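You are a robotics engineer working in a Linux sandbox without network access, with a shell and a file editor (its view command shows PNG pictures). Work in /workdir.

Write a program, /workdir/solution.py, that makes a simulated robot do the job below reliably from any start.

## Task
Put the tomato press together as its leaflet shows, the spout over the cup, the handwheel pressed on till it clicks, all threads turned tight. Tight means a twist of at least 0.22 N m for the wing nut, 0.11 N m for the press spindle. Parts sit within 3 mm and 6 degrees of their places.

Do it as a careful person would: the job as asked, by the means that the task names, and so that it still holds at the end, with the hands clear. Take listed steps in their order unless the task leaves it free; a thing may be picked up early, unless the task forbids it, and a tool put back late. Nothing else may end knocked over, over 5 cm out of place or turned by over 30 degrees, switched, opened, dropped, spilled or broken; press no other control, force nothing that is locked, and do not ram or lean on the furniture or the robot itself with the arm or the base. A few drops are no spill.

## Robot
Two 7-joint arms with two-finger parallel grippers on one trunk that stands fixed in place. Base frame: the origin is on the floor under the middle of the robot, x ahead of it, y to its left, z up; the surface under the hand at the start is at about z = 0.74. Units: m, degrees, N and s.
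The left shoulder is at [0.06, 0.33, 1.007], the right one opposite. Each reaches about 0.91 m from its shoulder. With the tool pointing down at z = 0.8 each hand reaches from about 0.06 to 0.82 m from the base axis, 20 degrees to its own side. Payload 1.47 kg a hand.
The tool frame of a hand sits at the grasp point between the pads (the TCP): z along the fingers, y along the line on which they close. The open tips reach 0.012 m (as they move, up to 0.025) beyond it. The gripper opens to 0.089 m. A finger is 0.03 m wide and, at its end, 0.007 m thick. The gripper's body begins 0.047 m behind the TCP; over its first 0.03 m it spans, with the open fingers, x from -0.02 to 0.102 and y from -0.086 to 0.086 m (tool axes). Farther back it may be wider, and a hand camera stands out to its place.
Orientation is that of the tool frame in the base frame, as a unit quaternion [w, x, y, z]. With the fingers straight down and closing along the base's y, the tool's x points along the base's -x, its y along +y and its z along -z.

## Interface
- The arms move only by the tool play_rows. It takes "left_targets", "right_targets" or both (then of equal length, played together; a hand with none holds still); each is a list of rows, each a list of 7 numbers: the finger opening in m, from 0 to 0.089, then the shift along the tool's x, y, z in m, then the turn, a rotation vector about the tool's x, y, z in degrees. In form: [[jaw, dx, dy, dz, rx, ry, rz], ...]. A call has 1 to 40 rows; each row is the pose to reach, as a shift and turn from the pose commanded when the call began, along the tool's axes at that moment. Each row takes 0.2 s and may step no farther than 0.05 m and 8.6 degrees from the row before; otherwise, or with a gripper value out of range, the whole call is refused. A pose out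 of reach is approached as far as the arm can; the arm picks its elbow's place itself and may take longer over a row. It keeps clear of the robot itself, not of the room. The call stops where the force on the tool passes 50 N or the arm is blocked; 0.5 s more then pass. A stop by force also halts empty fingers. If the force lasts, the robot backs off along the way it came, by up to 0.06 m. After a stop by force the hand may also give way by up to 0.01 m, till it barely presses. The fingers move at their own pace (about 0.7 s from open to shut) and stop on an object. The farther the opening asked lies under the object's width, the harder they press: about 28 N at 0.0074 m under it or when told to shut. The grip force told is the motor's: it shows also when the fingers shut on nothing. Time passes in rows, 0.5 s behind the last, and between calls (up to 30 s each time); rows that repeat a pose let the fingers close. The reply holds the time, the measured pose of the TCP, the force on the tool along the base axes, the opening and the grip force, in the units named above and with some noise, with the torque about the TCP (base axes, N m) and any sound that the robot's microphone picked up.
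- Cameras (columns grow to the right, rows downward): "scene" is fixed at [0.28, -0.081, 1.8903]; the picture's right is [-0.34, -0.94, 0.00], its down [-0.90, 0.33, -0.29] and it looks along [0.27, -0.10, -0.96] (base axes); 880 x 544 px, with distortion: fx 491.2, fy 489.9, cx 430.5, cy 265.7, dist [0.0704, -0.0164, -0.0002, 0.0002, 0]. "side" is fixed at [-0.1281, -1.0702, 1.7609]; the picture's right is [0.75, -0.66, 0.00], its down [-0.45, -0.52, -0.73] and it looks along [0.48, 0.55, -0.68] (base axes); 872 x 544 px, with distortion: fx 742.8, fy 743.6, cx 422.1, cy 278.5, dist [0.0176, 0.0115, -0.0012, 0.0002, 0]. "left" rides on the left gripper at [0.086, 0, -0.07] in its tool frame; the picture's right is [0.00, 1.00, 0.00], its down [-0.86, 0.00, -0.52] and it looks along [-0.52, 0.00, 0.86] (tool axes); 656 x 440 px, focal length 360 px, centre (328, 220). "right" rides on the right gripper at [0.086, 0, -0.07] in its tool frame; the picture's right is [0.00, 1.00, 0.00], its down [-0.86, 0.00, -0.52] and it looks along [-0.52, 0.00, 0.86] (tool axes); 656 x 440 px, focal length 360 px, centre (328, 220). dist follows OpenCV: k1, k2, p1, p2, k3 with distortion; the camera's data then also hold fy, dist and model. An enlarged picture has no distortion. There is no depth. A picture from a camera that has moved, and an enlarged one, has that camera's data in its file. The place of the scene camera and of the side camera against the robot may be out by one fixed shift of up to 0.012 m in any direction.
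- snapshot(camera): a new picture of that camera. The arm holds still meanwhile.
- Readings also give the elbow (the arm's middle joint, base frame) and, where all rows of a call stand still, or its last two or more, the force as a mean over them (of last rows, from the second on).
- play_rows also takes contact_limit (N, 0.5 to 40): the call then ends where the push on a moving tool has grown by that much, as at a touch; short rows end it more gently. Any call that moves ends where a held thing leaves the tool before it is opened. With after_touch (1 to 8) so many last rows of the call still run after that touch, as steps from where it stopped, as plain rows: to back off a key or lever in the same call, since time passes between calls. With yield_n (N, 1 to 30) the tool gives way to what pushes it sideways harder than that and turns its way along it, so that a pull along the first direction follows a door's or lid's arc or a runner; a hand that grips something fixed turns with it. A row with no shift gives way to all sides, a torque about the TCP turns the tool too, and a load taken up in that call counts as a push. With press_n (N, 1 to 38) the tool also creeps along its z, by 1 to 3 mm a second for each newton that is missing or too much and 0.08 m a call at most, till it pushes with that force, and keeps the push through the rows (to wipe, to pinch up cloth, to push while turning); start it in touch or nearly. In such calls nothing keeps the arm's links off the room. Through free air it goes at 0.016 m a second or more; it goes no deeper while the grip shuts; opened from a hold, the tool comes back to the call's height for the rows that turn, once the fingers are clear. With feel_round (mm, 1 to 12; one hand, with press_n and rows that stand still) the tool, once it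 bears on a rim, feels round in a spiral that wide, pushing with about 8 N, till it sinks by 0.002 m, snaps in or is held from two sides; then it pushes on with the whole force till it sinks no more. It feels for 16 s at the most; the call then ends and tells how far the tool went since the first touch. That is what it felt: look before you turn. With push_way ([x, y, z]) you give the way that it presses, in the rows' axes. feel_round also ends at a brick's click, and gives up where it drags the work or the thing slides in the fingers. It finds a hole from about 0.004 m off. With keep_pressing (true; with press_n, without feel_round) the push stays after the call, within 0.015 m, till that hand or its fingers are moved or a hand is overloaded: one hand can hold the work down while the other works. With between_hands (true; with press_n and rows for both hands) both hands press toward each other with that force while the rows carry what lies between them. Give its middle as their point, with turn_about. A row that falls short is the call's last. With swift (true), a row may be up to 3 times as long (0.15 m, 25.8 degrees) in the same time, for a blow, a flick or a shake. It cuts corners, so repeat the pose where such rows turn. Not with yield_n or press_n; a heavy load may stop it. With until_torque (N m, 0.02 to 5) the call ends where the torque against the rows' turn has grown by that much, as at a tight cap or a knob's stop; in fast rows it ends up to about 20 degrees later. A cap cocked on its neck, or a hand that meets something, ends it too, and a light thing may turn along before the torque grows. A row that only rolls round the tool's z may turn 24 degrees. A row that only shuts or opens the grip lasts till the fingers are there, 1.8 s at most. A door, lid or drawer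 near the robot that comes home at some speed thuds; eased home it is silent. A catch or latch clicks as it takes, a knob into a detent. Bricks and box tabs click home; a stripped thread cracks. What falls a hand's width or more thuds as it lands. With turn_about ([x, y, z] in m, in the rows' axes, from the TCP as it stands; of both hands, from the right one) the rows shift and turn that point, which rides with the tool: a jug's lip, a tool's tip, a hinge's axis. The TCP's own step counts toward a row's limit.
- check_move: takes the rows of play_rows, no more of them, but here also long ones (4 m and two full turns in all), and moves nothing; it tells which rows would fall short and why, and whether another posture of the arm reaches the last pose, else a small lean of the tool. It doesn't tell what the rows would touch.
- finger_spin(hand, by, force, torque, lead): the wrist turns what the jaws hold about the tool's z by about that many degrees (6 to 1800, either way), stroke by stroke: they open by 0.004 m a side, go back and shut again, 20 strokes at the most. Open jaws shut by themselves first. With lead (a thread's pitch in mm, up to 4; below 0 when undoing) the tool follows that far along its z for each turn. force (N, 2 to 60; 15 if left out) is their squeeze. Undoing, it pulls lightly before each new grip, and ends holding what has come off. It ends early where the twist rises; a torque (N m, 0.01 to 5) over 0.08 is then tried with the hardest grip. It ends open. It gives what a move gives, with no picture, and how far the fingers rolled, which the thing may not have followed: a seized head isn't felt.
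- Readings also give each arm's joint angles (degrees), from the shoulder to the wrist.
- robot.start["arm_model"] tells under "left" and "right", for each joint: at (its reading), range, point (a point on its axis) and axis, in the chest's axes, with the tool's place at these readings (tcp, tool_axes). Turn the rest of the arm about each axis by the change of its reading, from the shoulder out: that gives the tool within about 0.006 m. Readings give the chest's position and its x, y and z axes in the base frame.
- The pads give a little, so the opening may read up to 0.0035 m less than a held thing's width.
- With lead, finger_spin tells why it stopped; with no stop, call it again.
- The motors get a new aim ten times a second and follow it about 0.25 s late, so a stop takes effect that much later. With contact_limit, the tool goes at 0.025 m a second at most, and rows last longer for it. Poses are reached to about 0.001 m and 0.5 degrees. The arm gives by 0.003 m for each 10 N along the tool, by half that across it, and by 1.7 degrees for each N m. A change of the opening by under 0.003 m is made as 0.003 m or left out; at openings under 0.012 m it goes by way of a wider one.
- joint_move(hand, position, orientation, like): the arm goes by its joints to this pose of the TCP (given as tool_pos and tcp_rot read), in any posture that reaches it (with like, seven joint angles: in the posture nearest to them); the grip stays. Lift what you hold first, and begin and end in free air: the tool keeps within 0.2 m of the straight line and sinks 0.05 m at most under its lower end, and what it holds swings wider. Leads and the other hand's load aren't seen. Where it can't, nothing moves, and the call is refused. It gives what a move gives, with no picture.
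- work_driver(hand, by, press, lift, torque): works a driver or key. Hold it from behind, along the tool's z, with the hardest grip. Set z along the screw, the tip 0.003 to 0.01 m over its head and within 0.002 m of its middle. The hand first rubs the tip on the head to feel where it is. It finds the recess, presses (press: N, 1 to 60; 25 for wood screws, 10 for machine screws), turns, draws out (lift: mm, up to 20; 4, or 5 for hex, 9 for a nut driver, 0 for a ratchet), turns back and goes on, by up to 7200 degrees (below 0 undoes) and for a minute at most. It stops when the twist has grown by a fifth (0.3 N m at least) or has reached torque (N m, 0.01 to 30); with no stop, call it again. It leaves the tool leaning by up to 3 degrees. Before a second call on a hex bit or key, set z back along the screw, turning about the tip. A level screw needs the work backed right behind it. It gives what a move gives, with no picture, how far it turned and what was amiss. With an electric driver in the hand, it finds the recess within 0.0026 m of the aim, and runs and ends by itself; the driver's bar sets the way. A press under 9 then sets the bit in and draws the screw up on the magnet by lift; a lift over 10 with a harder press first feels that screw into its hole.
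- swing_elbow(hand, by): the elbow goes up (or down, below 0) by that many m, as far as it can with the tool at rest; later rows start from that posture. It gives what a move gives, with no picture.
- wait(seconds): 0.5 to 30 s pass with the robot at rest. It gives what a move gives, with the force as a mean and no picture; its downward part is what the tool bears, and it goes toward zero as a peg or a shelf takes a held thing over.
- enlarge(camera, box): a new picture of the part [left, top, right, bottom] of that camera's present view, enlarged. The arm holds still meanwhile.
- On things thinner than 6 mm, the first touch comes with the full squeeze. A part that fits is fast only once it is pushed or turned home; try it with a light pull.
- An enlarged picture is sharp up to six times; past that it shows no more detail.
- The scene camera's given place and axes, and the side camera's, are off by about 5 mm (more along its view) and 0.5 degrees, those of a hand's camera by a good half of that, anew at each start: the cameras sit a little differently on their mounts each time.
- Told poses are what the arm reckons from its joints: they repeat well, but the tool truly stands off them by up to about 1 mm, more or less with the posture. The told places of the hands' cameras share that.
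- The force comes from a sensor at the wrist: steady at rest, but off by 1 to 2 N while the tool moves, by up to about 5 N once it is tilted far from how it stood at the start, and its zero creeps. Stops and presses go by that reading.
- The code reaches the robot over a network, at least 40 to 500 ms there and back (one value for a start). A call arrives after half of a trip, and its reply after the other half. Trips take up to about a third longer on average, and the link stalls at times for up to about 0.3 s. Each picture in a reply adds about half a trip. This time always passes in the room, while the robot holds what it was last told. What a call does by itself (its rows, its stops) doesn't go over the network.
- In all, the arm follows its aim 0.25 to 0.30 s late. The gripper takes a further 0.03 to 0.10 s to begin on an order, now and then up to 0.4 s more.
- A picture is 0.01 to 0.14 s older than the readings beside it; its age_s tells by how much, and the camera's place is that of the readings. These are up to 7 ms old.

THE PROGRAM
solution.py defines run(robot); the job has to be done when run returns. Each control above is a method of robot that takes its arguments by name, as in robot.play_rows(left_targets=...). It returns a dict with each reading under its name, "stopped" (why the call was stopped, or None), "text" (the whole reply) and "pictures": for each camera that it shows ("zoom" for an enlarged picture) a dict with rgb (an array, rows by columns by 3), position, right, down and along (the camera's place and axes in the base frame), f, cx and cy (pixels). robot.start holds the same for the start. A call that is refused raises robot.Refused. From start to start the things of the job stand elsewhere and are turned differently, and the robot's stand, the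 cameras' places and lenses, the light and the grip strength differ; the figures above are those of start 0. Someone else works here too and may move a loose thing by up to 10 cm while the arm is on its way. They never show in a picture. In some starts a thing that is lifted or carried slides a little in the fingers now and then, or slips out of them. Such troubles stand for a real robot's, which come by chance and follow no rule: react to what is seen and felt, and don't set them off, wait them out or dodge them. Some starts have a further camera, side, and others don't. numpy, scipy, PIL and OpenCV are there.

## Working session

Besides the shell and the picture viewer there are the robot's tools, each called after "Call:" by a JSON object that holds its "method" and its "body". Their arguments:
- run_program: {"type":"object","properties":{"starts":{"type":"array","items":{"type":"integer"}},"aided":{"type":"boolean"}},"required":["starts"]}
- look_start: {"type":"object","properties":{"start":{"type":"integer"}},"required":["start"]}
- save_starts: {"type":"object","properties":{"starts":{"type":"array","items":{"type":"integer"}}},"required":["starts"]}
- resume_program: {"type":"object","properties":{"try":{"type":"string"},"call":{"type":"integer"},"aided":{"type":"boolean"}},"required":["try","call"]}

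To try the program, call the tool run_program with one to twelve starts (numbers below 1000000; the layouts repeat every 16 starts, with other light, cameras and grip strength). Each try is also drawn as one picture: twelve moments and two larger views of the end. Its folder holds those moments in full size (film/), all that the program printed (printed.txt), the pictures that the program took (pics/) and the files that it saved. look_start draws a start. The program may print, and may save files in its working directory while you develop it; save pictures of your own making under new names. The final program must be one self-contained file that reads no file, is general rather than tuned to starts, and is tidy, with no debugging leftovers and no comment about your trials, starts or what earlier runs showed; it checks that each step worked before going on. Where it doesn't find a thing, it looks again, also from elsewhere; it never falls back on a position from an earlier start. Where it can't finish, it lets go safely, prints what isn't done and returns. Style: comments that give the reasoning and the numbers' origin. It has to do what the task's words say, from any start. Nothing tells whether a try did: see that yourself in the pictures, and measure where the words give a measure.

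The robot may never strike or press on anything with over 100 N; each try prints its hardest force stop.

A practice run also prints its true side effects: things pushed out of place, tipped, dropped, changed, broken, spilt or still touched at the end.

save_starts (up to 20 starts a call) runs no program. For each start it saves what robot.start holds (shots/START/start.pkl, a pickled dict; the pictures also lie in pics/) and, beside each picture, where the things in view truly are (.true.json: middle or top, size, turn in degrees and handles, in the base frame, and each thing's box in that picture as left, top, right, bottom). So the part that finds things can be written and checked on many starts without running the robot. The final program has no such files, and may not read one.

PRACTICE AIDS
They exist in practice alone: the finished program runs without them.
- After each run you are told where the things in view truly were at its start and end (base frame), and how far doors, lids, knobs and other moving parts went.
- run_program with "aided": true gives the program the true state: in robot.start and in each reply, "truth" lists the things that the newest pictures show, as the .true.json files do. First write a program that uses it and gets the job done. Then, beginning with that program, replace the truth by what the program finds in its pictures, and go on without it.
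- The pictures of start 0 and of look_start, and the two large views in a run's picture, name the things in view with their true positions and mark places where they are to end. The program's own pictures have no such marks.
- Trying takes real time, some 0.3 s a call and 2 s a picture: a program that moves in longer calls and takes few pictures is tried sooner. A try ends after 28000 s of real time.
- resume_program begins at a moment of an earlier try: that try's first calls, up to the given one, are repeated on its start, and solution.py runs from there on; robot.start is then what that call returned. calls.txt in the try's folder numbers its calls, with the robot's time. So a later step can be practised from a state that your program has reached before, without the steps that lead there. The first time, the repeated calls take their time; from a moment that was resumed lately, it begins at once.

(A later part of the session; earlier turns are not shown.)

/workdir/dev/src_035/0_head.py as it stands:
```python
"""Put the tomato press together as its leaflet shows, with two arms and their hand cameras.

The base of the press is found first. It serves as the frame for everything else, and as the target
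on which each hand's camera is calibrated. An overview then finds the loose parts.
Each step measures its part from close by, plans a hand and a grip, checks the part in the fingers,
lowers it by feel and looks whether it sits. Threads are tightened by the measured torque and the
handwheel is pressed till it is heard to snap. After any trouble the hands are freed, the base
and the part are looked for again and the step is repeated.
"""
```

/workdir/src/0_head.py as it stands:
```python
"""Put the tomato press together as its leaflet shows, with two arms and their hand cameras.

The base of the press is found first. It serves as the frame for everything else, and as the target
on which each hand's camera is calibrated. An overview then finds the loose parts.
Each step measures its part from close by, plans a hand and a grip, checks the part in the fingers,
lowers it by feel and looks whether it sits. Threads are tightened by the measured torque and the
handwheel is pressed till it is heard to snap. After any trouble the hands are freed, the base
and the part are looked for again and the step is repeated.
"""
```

```bash
cd /workdir
for r in runs/035_*; do echo "== $(basename $r) $(grep -c SHORT $r/log.txt) short; $(grep -E 'TROUBLE|STOP|put together' $r/log.txt | grep -v 'STOP.*left the tool' | cut -c1-90 | tr '\n' ';')"; grep -E 'tightened|tight (True|False)|HEARD' $r/log.txt | sed 's/np.float64//g; s/^\[[0-9]*\] *//; s/[()]//g' | tr '\n' ' '; echo; done
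```

```text
== 035_start112 0 short; [868] TROUBLE the part slipped out of the right hand;The press is put together.;
tightened [0.54, 0.58, 0.53, 0.42] tight True left -27 HEARD thud tightened [0.51, 0.57, 0.51, 0.35] tight True left -27 tightened [0.4, 0.38, 0.37, 0.38] tight True left -2 HEARD snap 
== 035_start113 1 short; [556] TROUBLE the crossbeam has slid too far in the fingers to be carried;The press is put together.;
tightened [0.55, 0.49, 0.46, 0.43] tight True left -43 tightened [0.5, 0.5, 0.43, 0.43] tight True left -24 tightened [0.28, 0.3, 0.3, 0.27] tight True left 10 HEARD snap 
== 035_start114 1 short; The press is put together.;
tightened [0.56, 0.54, 0.49, 0.38] tight True left -26 tightened [0.54, 0.41, 0.36, 0.38] tight True left -25 tightened [0.35, 0.29, 0.3, 0.33] tight True left -1 HEARD snap 
== 035_start115 0 short; [125] TROUBLE the cup has slid too far in the fingers to be carried;[1171] TROUBLE the part slipped out of the right hand;The press is put together.;
tightened [0.52, 0.51, 0.49, 0.45] tight True left -23 tightened [0.54, 0.5, 0.48, 0.45] tight True left -31 tightened [0.42, 0.37, 0.36, 0.33] tight True left -72 HEARD thud HEARD snap 
== 035_start116 1 short; [275] TROUBLE the tray has slid too far in the fingers to be carried;[1174] TROUBLE the handwheel stops 3 mm over its seat;The press is put together.;
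tightened [0.56, 0.48, 0.47, 0.42] tight True left -46 tightened [0.56, 0.51, 0.47, 0.4] tight True left -23 tightened [0.38, 0.37, 0.35, 0.37] tight True left -2 HEARD snap 
== 035_start117 0 short; The press is put together.;
tightened [0.55, 0.46, 0.55, 0.42] tight True left -26 tightened [0.51, 0.49, 0.47, 0.45] tight True left -24 tightened [0.4, 0.36, 0.34, 0.32] tight True left 9 HEARD snap 
== 035_start118 1 short; [564] TROUBLE the crossbeam has slid too far in the fingers to be carried;The press is put together.;
tightened [0.54, 0.57, 0.53, 0.52] tight True left -27 tightened [0.49, 0.49, 0.47, 0.45] tight True left -42 tightened [0.4, 0.35, 0.34, 0.32] tight True left 9 HEARD snap 
== 035_start119 0 short; [208] TROUBLE the part slipped out of the left hand;The press is put together.;
tightened [0.62, 0.55, 0.49, 0.37] tight True left -28 tightened [0.53, 0.44, 0.42, 0.42] tight True left -23 tightened [0.32, 0.35, 0.28, 0.27] tight True left -10 HEARD snap 
== 035_start120 0 short; The press is put together.;
tightened [0.53, 0.5, 0.47, 0.38] tight True left -26 tightened [0.53, 0.57, 0.5, 0.4] tight True left -26 tightened [0.28, 0.28, 0.26, 0.25] tight True left 1 HEARD snap 
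== 035_start121 0 short; The press is put together.;
tightened [0.54, 0.49, 0.48, 0.44] tight True left -25 tightened [0.5, 0.5, 0.39, 0.32] tight True left -23 tightened [0.28, 0.26, 0.25, 0.23] tight True left -3 HEARD snap 
```

```bash
cd /workdir; grep -E 'mounted|down ->|rub|plan|TROUBLE|base share|held slide' runs/035_start116/log.txt | sed 's/stopped in row.*/touch/; s/ at \[.*//' | cut -c1-110 | sed -n '8,75p'
```

```text
[175]   held slide 0.0 width 56.8 F [-0.4  0.  -0.3]
[179]   down -> [-0.5  0.3  7.1] entry 14.0 F [-0.2 -0.4 -0.3] None
[188]  mounted sieve share 0.90 off [ 0.8 -0.5 -0.1] yaw 0.0
[203]  plan pan right cost 0.2 tilt 0/0
[221]   held slide 0.3 width 27.9 F [-0.7  0.3 -2.6]
[224]   held slide 0.2 width 27.9 F [-0.4  0.3 -2.6]
[226]   down -> [ -0.2   0.5 133. ] entry 133.7 F [-0.2  0.1  0.2] touch
[228]   held slide 0.4 width 27.9 F [-0.5  0.3 -2.5]
[229]   rub 1.0 -> [  0.3  -0.3 132.1] F [0.  0.2 0.1] aim [0. 0.] None
[232]   down -> [ 0.4 -0.2  0.5] entry 133.7 F [0.1 0.2 0.7] touch
[241]  mounted pan share 0.74 off [ 0.8 -0.4  0.2] yaw -0.1
[256]  plan tray right cost 3.2 tilt 20/20
[275]   held slide 18.3 width 4.8 F [-0.7  1.  -1.1]
[275] TROUBLE the tray has slid too far in the fingers to be carried
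[281]   held slide 19.1 width 4.8 F [-0.5  0.5 -0.7]
[298]   base share 0.49
[313]  plan tray right cost 3.2 tilt 20/20
[330]   held slide -0.3 width 4.0 F [-0.8  0.9 -0.9]
[334]   held slide -0.5 width 4.0 F [-1.   0.8 -0.3]
[338]   down -> [0.2 0.2 3.3] entry 4.0 F [ 0.2 -0.1  0.8] touch
[340]   held slide 0.0 width 4.0 F [-0.9  0.4  0.4]
[341]   rub 1.0 -> [-0.4  0.1  2.5] F [0.3 0.2 0. ] aim [0. 0.] None
[342]   down -> [ 0.5 -0.5  1.2] entry 4.0 F [ 0.2 -0.1  0.9] touch
[352]  mounted tray share 0.44 off [0.5 1.6 1.5] yaw 0.0
[362]  plan basket right cost 0.0 tilt 0/0
[376]   held slide 0.8 width 5.3 F [-0.5  0.2 -2. ]
[379]   held slide 1.0 width 5.3 F [-0.5  0.2 -2. ]
[383]   down -> [0.6 0.2 0.4] entry 13.0 F [-0.1 -0.2  0.6] touch
[392]  mounted basket share 0.79 off [0.7 0.4 0.2] yaw 0.0
[402]  plan plate right cost 0.0 tilt 0/0
[417]   held slide -0.1 width 22.0 F [-0.5  0.3 -3.4]
[420]   held slide 0.1 width 22.0 F [-0.3  0.2 -3.2]
[425]   down -> [-0.2 -0.2 -0.3] entry 71.0 F [-0.1  0.   1.1] touch
[434]  mounted plate share 0.82 off [-0.1 -0.4 -0. ] yaw 0.0
[444]  plan pad right cost 0.4 tilt 0/0
[459]   held slide 0.0 width 26.0 F [-0.5  0.3 -0.8]
[462]   held slide 0.3 width 26.0 F [-0.4  0.3 -0.7]
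[466]   down -> [-0.4 -0.3  0.1] entry 7.0 F [0.1 0.2 0.9] touch
[475]  mounted pad share 0.95 off [-0.1 -0.3  0.1] yaw 0.0
[485]  plan tube right cost 0.1 tilt 0/0
[500]   held slide 0.2 width 17.2 F [-0.4  0.3 -1.3]
[504]   held slide 0.1 width 17.2 F [-0.5  0.1 -1.2]
[510]   down -> [ 0.4 -0.5 -0.3] entry 129.7 F [-0.1  0.   1.3] touch
[519]  mounted tube share 0.76 off [ 0.3 -0.5 -0.6] yaw 0.0
[529]  plan tube right cost 0.1 tilt 0/0
[544]   held slide -0.4 width 17.6 F [-0.3  0.  -1. ]
[547]   held slide -0.3 width 17.6 F [-0.2 -0.1 -1. ]
[553]   down -> [-0.4  0.1 -0.7] entry 129.7 F [-0.7  0.3  3.6] None
[562]  mounted tube share 0.77 off [-0.5 -0.  -0.1] yaw 0.0
[572]  plan crossbeam right cost 3.2 tilt 11/11
[596]  plan crossbeam right cost 1.7 tilt 0/0
[613]   held slide 0.9 width 31.9 F [-0.2 -0.2 -4.3]
[617]   held slide 1.0 width 31.9 F [-0.6 -2.8 -2.2]
[621]   down -> [-0.6  0.5 27.1] entry 25.7 F [ 0.3  0.7 -1.1] touch
[623]   held slide 5.4 width 31.9 F [-0.2  2.3 -4.3]
[624]   rub 1.0 -> [ 0.3  0.5 19.8] F [-0.2  2.6 -1.1] aim [0.3 0.9] None
[625]   down -> [ 0.5  0.6 17.7] entry 25.7 F [ 0.8  1.2 -1.7] touch
[626]   rub 1.0 -> [ 0.1  0.6 15.5] F [-1.   2.4 -0.6] aim [0.  0.9] None
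[627]   down -> [ 0.5  0.3 13.8] entry 25.7 F [ 0.2  0.3 -0.2] touch
[628]   rub 1.0 -> [ 0.2  0.4 13.6] F [-0.7 -0.9  6.2] aim [-0.1  0.8] None
[629]   down -> [-0.1  0.6 13.4] entry 25.7 F [ 0.6 -1.5  2.1] touch
[630]   rub 1.0 -> [-0.   0.8 10.8] F [-0.9 -0.2 -0.8] aim [-0.2  0.8] None
[631]   down -> [-0.3  0.8 -0.7] entry 25.7 F [-0.4 -1.9  0.9] touch
[641]  mounted crossbeam share 0.80 off [-0.3 -0.9 -1.5] yaw -0.1
[651]  plan washer right cost 1.7 tilt 0/0
[666]   held slide -0.1 width 24.4 F [-0.6 -0.1 -0.6]
[670]   held slide -0.1 width 24.4 F [-0.5  0.  -0.2]
[674]   down -> [0.3 0.4 5.4] entry 9.7 F [-0.2 -0.1  0.1] None
```

```bash
cd /workdir; ls; ls dev; wc -l src/*
```

```text
dev
pics
runs
shots
solution.py
src
start0
tab.py
tab.txt
__pycache__
build.sh
corr0_right.npy
dr.sh
ds.py
e1.py
e2.py
e3.py
e4.py
e5.py
e6.py
e9.py
ed.py
f1.py
f2.py
f3.py
final.sh
fix24.pkl
h1.py
h2.py
harness.py
i1.py
i2.py
kin.py
kin0.py
lg.sh
lib0.py
m1.py
m2.py
mc.py
mem.py
mont.py
off.py
p.py
q.py
src_025
src_030
src_035
sum.sh
t1.py
t2.py
t20.py
t21.py
t22.py
t23.py
t24.py
t25.py
t26.py
t27.py
t28.py
t3.py
t4.py
t5.py
t6.py
t7.py
t8.py
t9.py
tools.py
truth.py
v.py
x1.py
x10.py
x11.py
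x2.py
x3.py
x4.py
x5.py
x6.py
x7.py
x8.py
x9.py
     9 src/0_head.py
    91 src/a_math.py
    97 src/b_arm.py
   207 src/c_vision.py
   260 src/d_parts.py
   219 src/e_plan.py
   303 src/f_hand.py
   331 src/g_find.py
   421 src/h_job.py
  1938 total
```

```bash
cd /workdir; cat dev/lg.sh dev/sum.sh dev/build.sh dev/final.sh; ls runs 2>/dev/null | tail -20; ls -d */ 
```

```text
#!/bin/bash
# lg.sh run_dir from_state [grep -v pattern]
awk -v s="STATE $2 " 'index($0,s){f=1} f' /workdir/runs/$1/log.txt | grep -Ev "${3:-zzzz}" | sed -e 's/stopped in row/SR/; s/ (\(left\|right\) hand): the force on the tool changed.*/ touch/' -e 's/  */ /g' | cut -c1-170
#!/bin/bash
for d in /workdir/runs/$1_start*; do echo "== ${d##*_}"; grep -E 'TROUBLE|HEARD|Giving|END|EXC|Error|left the tool|put together|DROP' $d/log.txt | sed 's/stopped in row/SR/; s/  */ /g' | cut -c1-130; awk '/held slide/{if ($4>2.5||$4<-2.5) printf "slide%s%s ", $1,$4} / rub /{r++} /unwind/{u++} /seen.*moved/{s=$0; sub(/.*by \[/,"",s); split(s,a," "); if (a[1]^2+a[2]^2>25) printf "moved%s%s(%.0f) ", $1,$3,sqrt(a[1]^2+a[2]^2)} /tight True/{printf "tight(%s) ", $5} END{print "rubs",r+0,"unwinds",u+0}' $d/log.txt; done
#!/bin/bash
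# usage: build.sh [resume_state|-] [last_step] [experiment file]
cd /workdir; R=${1:--}; [ "$R" = - ] && R=None || R="'/workdir/runs/$R'"
{ cat src/[a-h]_*.py; echo "RESUME = $R; LAST = ${2:-99}"; cat dev/harness.py; [ -n "$3" ] && cat $3; } > solution.py; python3 -c "import solution"
#!/bin/bash
# builds the final, self-contained solution.py
cd /workdir; cat src/0_head.py src/[a-h]_*.py | grep -v '#DBG' | cat -s > /tmp/final_raw.py
python3 - <<'PY'
import re
s=open('/tmp/final_raw.py').read()
# two blank lines before top-level definitions and banners
s=re.sub(r'\n\n+(?=(def |class |@|# -{20}.*\n# [A-Z]))', '\n\n\n', s)
s=re.sub(r'(\n    [^\n]*\n)\n(?=[A-Z#])', r'\1\n\n', s) if False else s
open('/workdir/solution.py','w').write(s.rstrip()+'\n')
PY
python3 -c "import solution"; python3 -m pyflakes solution.py 2>/dev/null; wc -l solution.py
033_start101
033_start102
033_start103
033_start105
033_start109
033_start96
033_start97
033_start98
033_start99
034_start96
035_start112
035_start113
035_start114
035_start115
035_start116
035_start117
035_start118
035_start119
035_start120
035_start121
dev/
pics/
runs/
shots/
src/
start0/
```

```bash
cd /workdir; cat src/h_job.py
```

```text
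# ---------------------------------------------------------------------------------------------
# The job.
# ---------------------------------------------------------------------------------------------
@dataclass
class Thread:
    pitch: float
    torque: float    # the twist aimed for in N m: twice what counts as tight, since the reading chatters
    hold: float      # the finger tips' height over the part's origin while they turn it,
    width: float     # what they hold there,
    gap: float       # and the opening that clears the part on the way back


@dataclass
class Step:
    kind: Kind
    place: tuple      # where the part's origin comes to rest when it is lowered
    entry: float      # how far over that place it first meets what takes it
    push: float       # the force that counts as a touch: more would turn the part in an off-centre grip
    drop: float = 0   # it is let go this much higher, where the fingers would otherwise touch down first
    thread: Thread = None


# The leaflet's order. Heights follow from the parts' sizes, stacked on the pedestal or the base plate.
STEPS = (
    Step(CUP, (RING_X, 0, 12), 4, 3), Step(SIEVE, (RING_X, 0, 56), 14, 3, 8),
    Step(PAN, (0, 0, 80), ROD_TOP - 80, 2), Step(TRAY, (0, 0, 84), 4, 2), Step(BASKET, (0, 0, 88), 13, 2),
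    Step(PLATE, (0, 0, 88), 71, 4), Step(PAD, (0, 0, 164), 7, 6),
    *(Step(TUBE, (0, y, 84), ROD_TOP - 84, 6) for y in (ROD_Y, -ROD_Y)),
    Step(BEAM, (0, 0, 188), ROD_TOP - 188, 4),
    *(Step(WASHER, (0, y, BEAM_TOP), ROD_TOP - BEAM_TOP, 3, 5.5) for y in (ROD_Y, -ROD_Y)),
    *(Step(NUT, (0, y, 213.5), 1, 4, thread=Thread(1.5, 0.44, 13.2, 4, 52)) for y in (ROD_Y, -ROD_Y)),
    Step(SPINDLE, (0, 0, 202.5), 2, 4, thread=Thread(4, 0.22, 45.5, 30, 40)), Step(WHEEL, (0, 0, 239.7), 12, 3))
THREAD_TURNS = 5                        # from where nut or spindle takes to where it seats: 7.5 and 20 mm
RUBS = (1.0, 1.0, 1.6, 1.6, 2.4, 3.2)   # radii of the circles that search for a hole; parts have about 1 mm of play
TRIES = 6                               # for each step
MOST_SLIDE = 20                         # a part that slides farther drops out of the deepest grip


def about_pads(hand, motion):
    """A motion about the middle of the pads' grip, 8 mm behind the tips, in the tool frame."""
    centre = upright(z=tip_length(hand.opening) - 8)
    return centre @ motion @ inv(centre)


def fit_held(view, kind, tool, held):
    """The pose of a held part in the tool frame as this picture shows it, and how far it has slid down.

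    The pads fix it sideways, better than a picture can; only a thin wall lets it sag that way.
    Changes within the picture's error, 2 mm or 2 degrees, are ignored."""
    fits, found = [], np.zeros(6)

    def held_for(x):
        return about_pads(view.hand, pose(x[:3] - (start + x[3]) * tool[2, :3], (x[4], x[5], 0))) @ held

    def frame_for(x):
        found[:] = x
        return tool @ held_for(x)

    for start in range(0, MOST_SLIDE + 1, 4):
        _, share = fit([view], kind.all_edges, frame_for, (0.6, 0.5, 0.6, 3, 4 if view.opening < 10 else 0.1, 4),
                       (3, 2, 1.2, 0.7, 0.4))
        slide = start + found[3]
        changed = abs(slide) > 2 or norm(found[4:]) > 2
        fits.append((share - 0.1 * (abs(slide) > 2), held_for(found * (1, 0, 1, 1, 1, 1)) if changed else held, slide))
        log(f'     start {start} share {share:.2f} slide {slide:.1f} x {found.round(1)}')  #DBG
    return max(fits, key=lambda entry: entry[0])[1:]


class Job(Bench):
    def __init__(self, robot):
        super().__init__(robot)
        self.troubles = (Trouble, robot.Refused)
        self.in_hand = None   # the move under way and its part
        self.gripped = None   # that part's pose in the tool frame when it was taken,
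        self.held = None      # and as last seen
        self.attempt = 0      # how many tries of the present step have failed

    def take(self, move, part):
        """Grip and lift a part that has just been measured. Tells whether it still was there."""
        hand, grip, kind = move.hand, move.grip, part.kind
        part.pose = move.start
        hand.set_jaws(grip.gap)
        hand.travel(raised(part.pose @ grip.tool, LIFT), self.obstacles(), feel=True)
        hand.go(hand.pose, hold=1)
        # A last look from just above, where the camera's own errors count least.
        view = hand.close_up(apply(part.pose, kind.edges_at(part.pose)[:, :3]), 5)
        frame, share = fit_resting([view], kind, part.pose, (2, 1.2, 0.7, 0.4))
        log(f'  low look share {share:.2f} shift {(frame - part.pose)[:3, 3].round(1)}')  #DBG
        shot(view, kind, frame, 'low')  #DBG
        if share < 0.25 or norm((frame - part.pose)[:3, 3]) > 3:
            hand.go(hand.within_reach(raised(hand.pose, LIFT), 2), pace=15)   # the jaws may open wide only up here
            return False
        part.pose, tool = frame, frame @ grip.tool
        tool = meddle(self, move, part, tool)  #DBG
        hand.mind_elbow(tool, self.obstacles())
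        hand.settle(raised(tool, LIFT))
        if hand.move(raised(tool, 2), pace=3, contact_limit=4):
            hand.mishaps.append(tool)
            raise Trouble(f'the fingers met something on their way to the {kind.name}')
        if grip.skims:   # feel for the top that the part lies on
            hand.move(raised(tool, -4), pace=0.6, contact_limit=2)
            log(f'  skim at {(hand.pose - tool)[:3, 3].round(1)} F {hand.force}')  #DBG
            part.pose = raised(part.pose, (hand.pose - tool)[2, 3] + 1.5)
            tool = part.pose @ grip.tool
        else:
            hand.settle(tool)
        miss = (inv(tool) @ hand.pose)[:3, 3] * (1, 0, 1)   # along y the jaws draw the part to their middle
        # 7.4 mm under the width gives the full squeeze, which would pop a part out of the very tips.
        hand.set_jaws(grip.width - (1 if grip.skims else 8))
        log(f'  gripped {hand.opening:.1f} G {hand.reply[hand.side + "_gripper_force"]} (want {grip.width}) miss {miss.round(1)} force {hand.force.round(1)}')  #DBG
        if not hand.holds(grip.width):
            hand.mishaps.append(tool)
            raise Trouble(f'the jaws closed to {hand.opening:.0f} mm on the {kind.name}')
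        self.held = pose(-miss) @ inv(grip.tool)
        if grip.final:   # the pads also set the part square to themselves
            askew = np.degrees(np.arcsin(self.held[1, 2])) * np.sign(self.held[2, 2])
            self.held = about_pads(hand, pose(turn=(askew, 0, 0))) @ self.held
        self.gripped, self.in_hand = self.held, (move, part)
        hand.load = placed_balls(self.held, kind.outline)
        if not move.drag:
            hand.go(raised(tool, LIFT), pace=5)
            if self.measure_held(hand, part) > 3 + self.attempt:
                raise Trouble(f'the {kind.name} has slid too far in the fingers to be carried')
        return True

    def measure_held(self, hand, part):
        """See whether the part has slid or swung in the fingers, and tell by how much it has slid."""
        kind = part.kind
        hand.go(hand.pose, hold=1)
        if not hand.holds(self.in_hand[0].grip.width):
            raise Trouble(f'the {kind.name} is no longer in the fingers')
        points = apply(hand.pose @ self.held, kind.all_edges[:, :3])
        view = hand.close_up(np.vstack([points, points - MOST_SLIDE * UP]), 5)
        note('held', kind=kind.name, held=self.gripped, pose=hand.pose, opening=hand.opening)  #DBG
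        self.held, slide = fit_held(view, kind, hand.pose, self.gripped)
        log(f'  held slide {slide:.1f} width {hand.opening:.1f} F {hand.force.round(1)}')  #DBG
        shot(view, kind, hand.pose @ self.held, 'held')  #DBG
        hand.load = placed_balls(self.held, kind.outline)
        part.pose = hand.pose @ self.held
        return slide

    def carry(self, hand, part, goal):
        """Bring the part to `goal`. As far as the arm reaches, it first stops higher, in case the part has slid."""
        tool = goal @ inv(self.held)
        rise = next((rise for rise in (15, 10, 5) if hand.reach_left(raised(tool, rise)) > 2), 0)
        hand.travel(raised(tool, rise), self.obstacles(part))
        self.measure_held(hand, part)

    def height_over(self, hand, goal):
        return (hand.pose @ self.held - goal)[2, 3]

    def let_go(self, hand, part):
        part.pose = hand.pose @ self.held
        hand.load, self.in_hand, self.held = hand.load[:0], None, None
        hand.loosen()
        hand.go(hand.within_reach(raised(hand.pose, LIFT), 2), pace=8)

    def set_down(self, hand, part, spot):
        self.carry(hand, part, raised(spot, LIFT - 15))
        hand.settle(raised(spot, LIFT - 15) @ inv(self.held), within=0.6)
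        hand.move(raised(spot, -4) @ inv(self.held), pace=1.5, contact_limit=2)
        log(f'  set down at {self.height_over(hand, spot):.1f}')  #DBG
        self.let_go(hand, part)
        part.pose = spot

    def insert(self, hand, part, step, goal):
        """Lower the held part onto its mate and down to its seat.

        It may land on a rim, or on the ledge where a rod's thread ends. Then it is rubbed round in
        growing circles under a light push till it sinks, and the aim gives way to the side force."""
        self.carry(hand, part, raised(goal, step.entry + 10))
        hand.mind_elbow(goal @ inv(self.held), self.obstacles(part))
        aim, rubs, last = goal, 0, np.inf
        hand.settle(raised(aim, step.entry + 3) @ inv(self.held))
        # The height is known to about 2 mm, but a washer's ledge lies only 1.5 mm over where it is let go.
        free, low_enough = hand.force, step.drop + 1 if step.drop else 2.2
        for _ in range(20):
            heights = [self.height_over(hand, goal)]
            while heights[-1] > (step.drop or -3):
                # The arm stops 0.3 s late, so rows are short wherever a touch is to be expected.
                heights.append(heights[-1] - (4 if step.drop + 12 < heights[-1] < step.entry - 17 else 1.2))
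            stopped = hand.move(*(raised(aim, height) @ inv(self.held) for height in heights), contact_limit=step.push)
            height = self.height_over(hand, goal)
            log(f'  down -> {(hand.pose @ self.held - goal)[:3, 3].round(1)} entry {step.entry:.1f} F {(hand.force - free).round(1)} {stopped and stopped[:70]}')  #DBG
            # Before any rubbing, a picture tells whether it only seems high because it has slid in the fingers.
            if height > low_enough and last == np.inf:
                self.measure_held(hand, part)
                height = self.height_over(hand, goal)
            if height < low_enough:
                return
            rubs = rubs + 1 if height > last - 1.5 else 0
            if rubs == len(RUBS):
                break
            last, radius = min(last, height), RUBS[rubs]
            # The arm gives 0.6 mm for each newton. The turn lets either end of a part with two holes find its rod.
            pressed = raised(aim, height - 0.6 * step.push)
            circle = [shifted(pressed, radius * direction(a)) @ upright(yaw=np.degrees(radius / ROD_Y) * direction(a / 1.5)[1])
                      for a in range(0, 765, 45)]
            stopped = hand.move(*(frame @ inv(self.held) for frame in (pressed, *circle, pressed)), hold=2, contact_limit=15)
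            side = (hand.force - free) * (1, 1, 0)
            aim = shifted(aim, (hand.pose @ self.held - aim)[:3, 3] * (1, 1, 0) * (norm(side) > 1.5) + side / 8)
            log(f'  rub {radius} -> {(hand.pose @ self.held - goal)[:3, 3].round(1)} F {(hand.force - free).round(1)} aim {(aim - goal)[:2, 3].round(1)} {stopped and stopped[:70]}')  #DBG
        hand.mishaps.append(goal @ inv(self.gripped))
        hand.move(raised(aim, step.entry + 10) @ inv(self.held), pace=4)
        raise Trouble(f'the {part.kind.name} stops {height:.0f} mm over its seat')

    def turning_range(self, hand, part, goal):
        """How far the held part can be turned either way about its axis at `goal`, to 60 degrees."""
        obstacles, limits = self.obstacles(part), []
        for way in (1, -1):
            for angle in range(0, 61, 5):
                tool = goal @ upright(yaw=way * (angle + 5)) @ inv(self.held)
                joints = hand.posture(tool) if hand.reach_left(raised(tool, 12)) > 3 else None
                if joints is None or abs(hand.twist(tool)) > 150 or obstacles.clearance(hand.arm_balls(joints)) < 10 \
                        or obstacles.clearance(placed_balls(tool, gripper_balls(OPEN // 2, tip_length(OPEN // 2)))) < 2:
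                    break
            limits.append(way * angle)
        return limits

    def start_thread(self, hand, part, step, goal):
        """Set a threaded part on and give it its first turn in the grip that it came in. Returns its pose."""
        first, last = self.turning_range(hand, part, goal)
        log(f'  turning range {first} {last}')  #DBG
        for _ in range(3):
            self.insert(hand, part, step, goal @ upright(yaw=first))
            start = hand.pose @ self.held
            hand.move(*(start @ upright(yaw=-angle) @ inv(self.held) for angle in range(0, first - last + 1, 5)), hold=2,
                      **hand.pushing(step.push))
            height = self.height_over(hand, goal)
            log(f'  turned {(hand.pose @ self.held - goal)[:3, 3].round(1)} F {hand.force} T {hand.torque}')  #DBG
            hand.rest(4, **hand.pushing(step.push, UP))
            log(f'  pulled {(hand.pose @ self.held - goal)[:3, 3].round(1)} F {hand.force} T {hand.torque}')  #DBG
            if self.height_over(hand, goal) < height + 2:   # a light pull does not lift it: the thread has taken
                return raised(goal, step.thread.pitch * (last - first) / 360) @ upright(yaw=last)
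        raise Trouble(f'the thread of the {part.kind.name} does not take')

    def screw_home(self, part, step):
        """Run a started thread down in half turns, with the fingers along its axis, and tighten it."""
        thread, hand = step.thread, self.nearer_hand(part)
        if not self.sits(hand, part, part.pose):
            raise Trouble(f'the {part.kind.name} is not on its thread')

        def tool(above=0.0):
            return hand.over((*step.place[:2], part.pose[2, 3] + thread.hold + above), thread.width, roll)

        def turn_left():
            return 360 * (THREAD_TURNS + (part.pose[2, 3] - step.place[2]) / thread.pitch)

        # Strokes end a quarter turn past the middle of the wrist's range, which leaves room to tighten.
        roll = (hand.bearing(part.middle) - yaw_of(part.pose) + 90) % 180 - 90 if part.kind.repeat else -90
        hand.jaws = thread.gap
        hand.travel(tool(25), self.obstacles())
        log(f'  screw {hand.side} lean {180 - lean_of(tool()):.1f} roll {roll:.0f}')  #DBG
        tight = False
        while not tight and turn_left() > -400:
            hand.settle(tool(), pace=5, within=0.6)
            start, zero = hand.pose, hand.torque[2]
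            hand.set_jaws(thread.width - 8)
            if not hand.holds(thread.width):
                raise Trouble(f'the jaws closed to {hand.opening:.0f} mm on the {part.kind.name}')
            # A free thread takes 0.04 N m. The stop comes 0.3 s late, so the stroke that may meet the seat is slow.
            stopped = hand.roll(90 - roll, 22.5 if turn_left() > 250 else 8, until_torque=0.1, **hand.pushing(3))
            log(f'  stroke left {turn_left():.0f} z {start[2, 3]:.1f} -> {hand.pose[2, 3]:.1f} w {hand.opening:.1f} F {hand.force} T {hand.torque} {stopped and stopped[:60]}')  #DBG
            tight = stopped and hand.tighten(zero + thread.torque)
            stroke = (yaw_of(inv(start) @ hand.pose) + 30) % 360 - 30
            part.pose = part.pose @ upright(z=-thread.pitch * stroke / 360, yaw=-stroke)
            hand.set_jaws(thread.gap)
            if not tight:
                back = 180 * round((roll + stroke) / 180 + 0.1)   # wings look the same after half a turn
                hand.roll(-back)
                roll += stroke - back
        hand.go(hand.within_reach(raised(hand.pose, 25)), pace=8)
        log(f'  tight {tight} left {turn_left():.0f}')  #DBG
        if not tight or turn_left() > 300:
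            raise Trouble(f'the {part.kind.name} ' + ('binds before it seats' if tight else 'does not come tight'))

    def press_home(self, part):
        """Press on the handwheel's hub with the shut fingers, harder and harder till it snaps on."""
        hand, top = self.nearer_hand(part), apply(part.pose, WHEEL_TOP * UP)

        def snapped():
            return any(word in each.heard for each in self.hands for word in ('snap', 'click'))

        hand.jaws = 0.0
        hand.travel(hand.over(top + 15 * UP, 0), self.obstacles())
        hand.settle(hand.over(top + 4 * UP, 0), within=0.6)
        if not hand.move(hand.over(top - 4 * UP, 0), pace=1.2, contact_limit=3):
            raise Trouble('the fingers do not feel the handwheel')
        log(f'  press {hand.side} lean {180 - lean_of(hand.pose):.1f} at {hand.pose[:3, 3]}')  #DBG
        for force in (15, 25, 32, 38):
            hand.rest(10, **hand.pushing(force))
            log(f'  pressed {hand.pose[:3, 3]} F {hand.force} {hand.heard}')  #DBG
            if snapped():
                break
        # press_n ends at 38 N. Plain rows add about 1 N for each mm, and the robot stops them at 50 N.
        for _ in range(8):
            if snapped() or norm(hand.force) > 46 or hand.move(raised(hand.pose, -1.5), hold=2):
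                break
            log(f'  pressed more {hand.pose[:3, 3]} F {hand.force} {hand.heard}')  #DBG
        hand.rest(10, **hand.pushing(1))   # eases off; the arm's aim lies far under the wheel by now
        hand.go(hand.over(top + 25 * UP, 0), pace=8)
        if not snapped():
            raise Trouble('the handwheel has not clicked')

    def put_aside(self, move, part):
        if move.drag:
            # The gripped end rides 3 mm up, so that the fingers stay off the table.
            path = [raised(frame, 3) @ move.grip.tool for frame in trailing(move, *move.drag)]
            move.hand.go(raised(move.hand.pose, 3), *path, pace=8)
            self.let_go(move.hand, part)
            part.pose = move.goal
        else:
            self.set_down(move.hand, part, move.goal)

    def choose(self, kind, goal):
        """The part of this kind to go on with, freshly measured. It may have slipped right into its place."""
        for afresh in (False, True):
            if afresh:
                self.take_stock(doubted=kind)
            loose = [part for part in self.parts if part.kind is kind and not part.mounted]
            if loose:
                part = min(loose, key=lambda part: norm((part.pose - goal)[:2, 3] * (0.3, 1)))
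                if norm((part.middle - goal[:3, 3])[:2]) < 30:
                    part.pose = goal
                if part.pose is goal and self.sits(self.nearer_hand(part), part, goal, 0.5) or self.locate(part):
                    return part
        raise Trouble(f'the {kind.name} is nowhere to be seen')

    def mount(self, step):
        """Fetch a part and put it in its place; a thread is only started. Returns the part."""
        kind, goal = step.kind, upright(*step.place)
        goals = [raised(goal, step.drop) @ upright(yaw=yaw) for yaw in (range(0, 180, 15) if kind is NUT else (0,))]
        for hand in self.hands:
            hand.heard = ''
        for _ in range(6):
            part = self.choose(kind, goal)
            if part.mounted:
                return part
            move = plan_next(self.hands, part, goals, step.entry - step.drop + 10, self.others(part))
            if move is None:
                raise Trouble(f'neither hand finds a way to take the {kind.name}')
            log(f' plan {kind.name} {move.hand.side} cost {move.cost:.1f} tilt {180 - lean_of(move.start @ move.grip.tool):.0f}/{180 - lean_of(move.goal @ move.grip.tool):.0f} at {move.grip.tool[:3, 3].round()} goal {move.goal[:3, 3].round()} lean {lean_of(move.goal):.0f}')  #DBG
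            self.make_room_for(move.hand)
            if not self.take(move, part):
                continue
            if move.aside:
                self.put_aside(move, part)
                continue
            goal = raised(move.goal, -step.drop)
            if step.thread:
                goal = self.start_thread(move.hand, part, step, goal)
            else:
                self.insert(move.hand, part, step, goal)
            self.let_go(move.hand, part)
            if not self.sits(move.hand, part, goal):
                raise Trouble(f'the {kind.name} is not seen in its place')
            return part
        raise Trouble(f'the {kind.name} does not come to lie so that it can be mounted')

    def recover(self):
        """After trouble: free the hands and check the base. A part that has slipped out is first looked for straight below."""
        for hand in self.hands:
            hand.rest(2)
            if not len(hand.load):
                hand.loosen()
                hand.move(hand.within_reach(raised(hand.pose, LIFT), 2), pace=8)
        if self.in_hand:
            move, part = self.in_hand
            if move.hand.holds(move.grip.width) and not move.drag:
                self.set_down(move.hand, part, move.start)
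            else:
                self.let_go(move.hand, part)
                on_beam = self.obstacles(part).clearance(np.array([(*part.middle[:2], BEAM_TOP, 0)])) < 3
                part.pose = shifted(move.start, (part.middle - apply(move.start, part.kind.middle)) * (1, 1, 0))
                part.pose = raised(part.pose, on_beam * (BEAM_TOP - part.kind.foot(part.pose)[2]))
        if len(self.parts) > 1:
            self.follow_base()

    def persist(self, action, *arguments):
        """Do something, and after any trouble tidy up and try again."""
        for self.attempt in range(TRIES):
            try:
                if self.attempt:
                    self.recover()
                return action(*arguments)
            except self.troubles as trouble:
                log('TROUBLE', trouble); save(self, f't{_N[0]}')  #DBG
                print(f'Trouble: {trouble}.')
        raise Trouble(f'{TRIES} tries have failed')

    def do(self, step):
        part = self.persist(self.mount, step)
        if step.thread:
            self.persist(self.screw_home, part, step)
        if step.kind is WHEEL:
            self.persist(self.press_home, part)

    def withdraw(self):
        """Put down what may still be in a hand, and take both hands away."""
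        if self.in_hand:
            move, part = self.in_hand
            with contextlib.suppress(*self.troubles):
                self.set_down(move.hand, part, move.start)
        for hand in self.hands:
            with contextlib.suppress(*self.troubles):
                hand.loosen()
                self.park(hand)


def run(robot):
    job, left = Job(robot), list(STEPS)
    try:
        job.persist(job.get_bearings)
        while left:
            save(job, len(STEPS) - len(left))  #DBG
            job.do(left[0])
            left.pop(0)
        print('The press is put together.')
    except Trouble as trouble:
        print(f'Giving up: {trouble}. Not done: {", ".join(step.kind.name for step in left)}.')
    job.withdraw()
```

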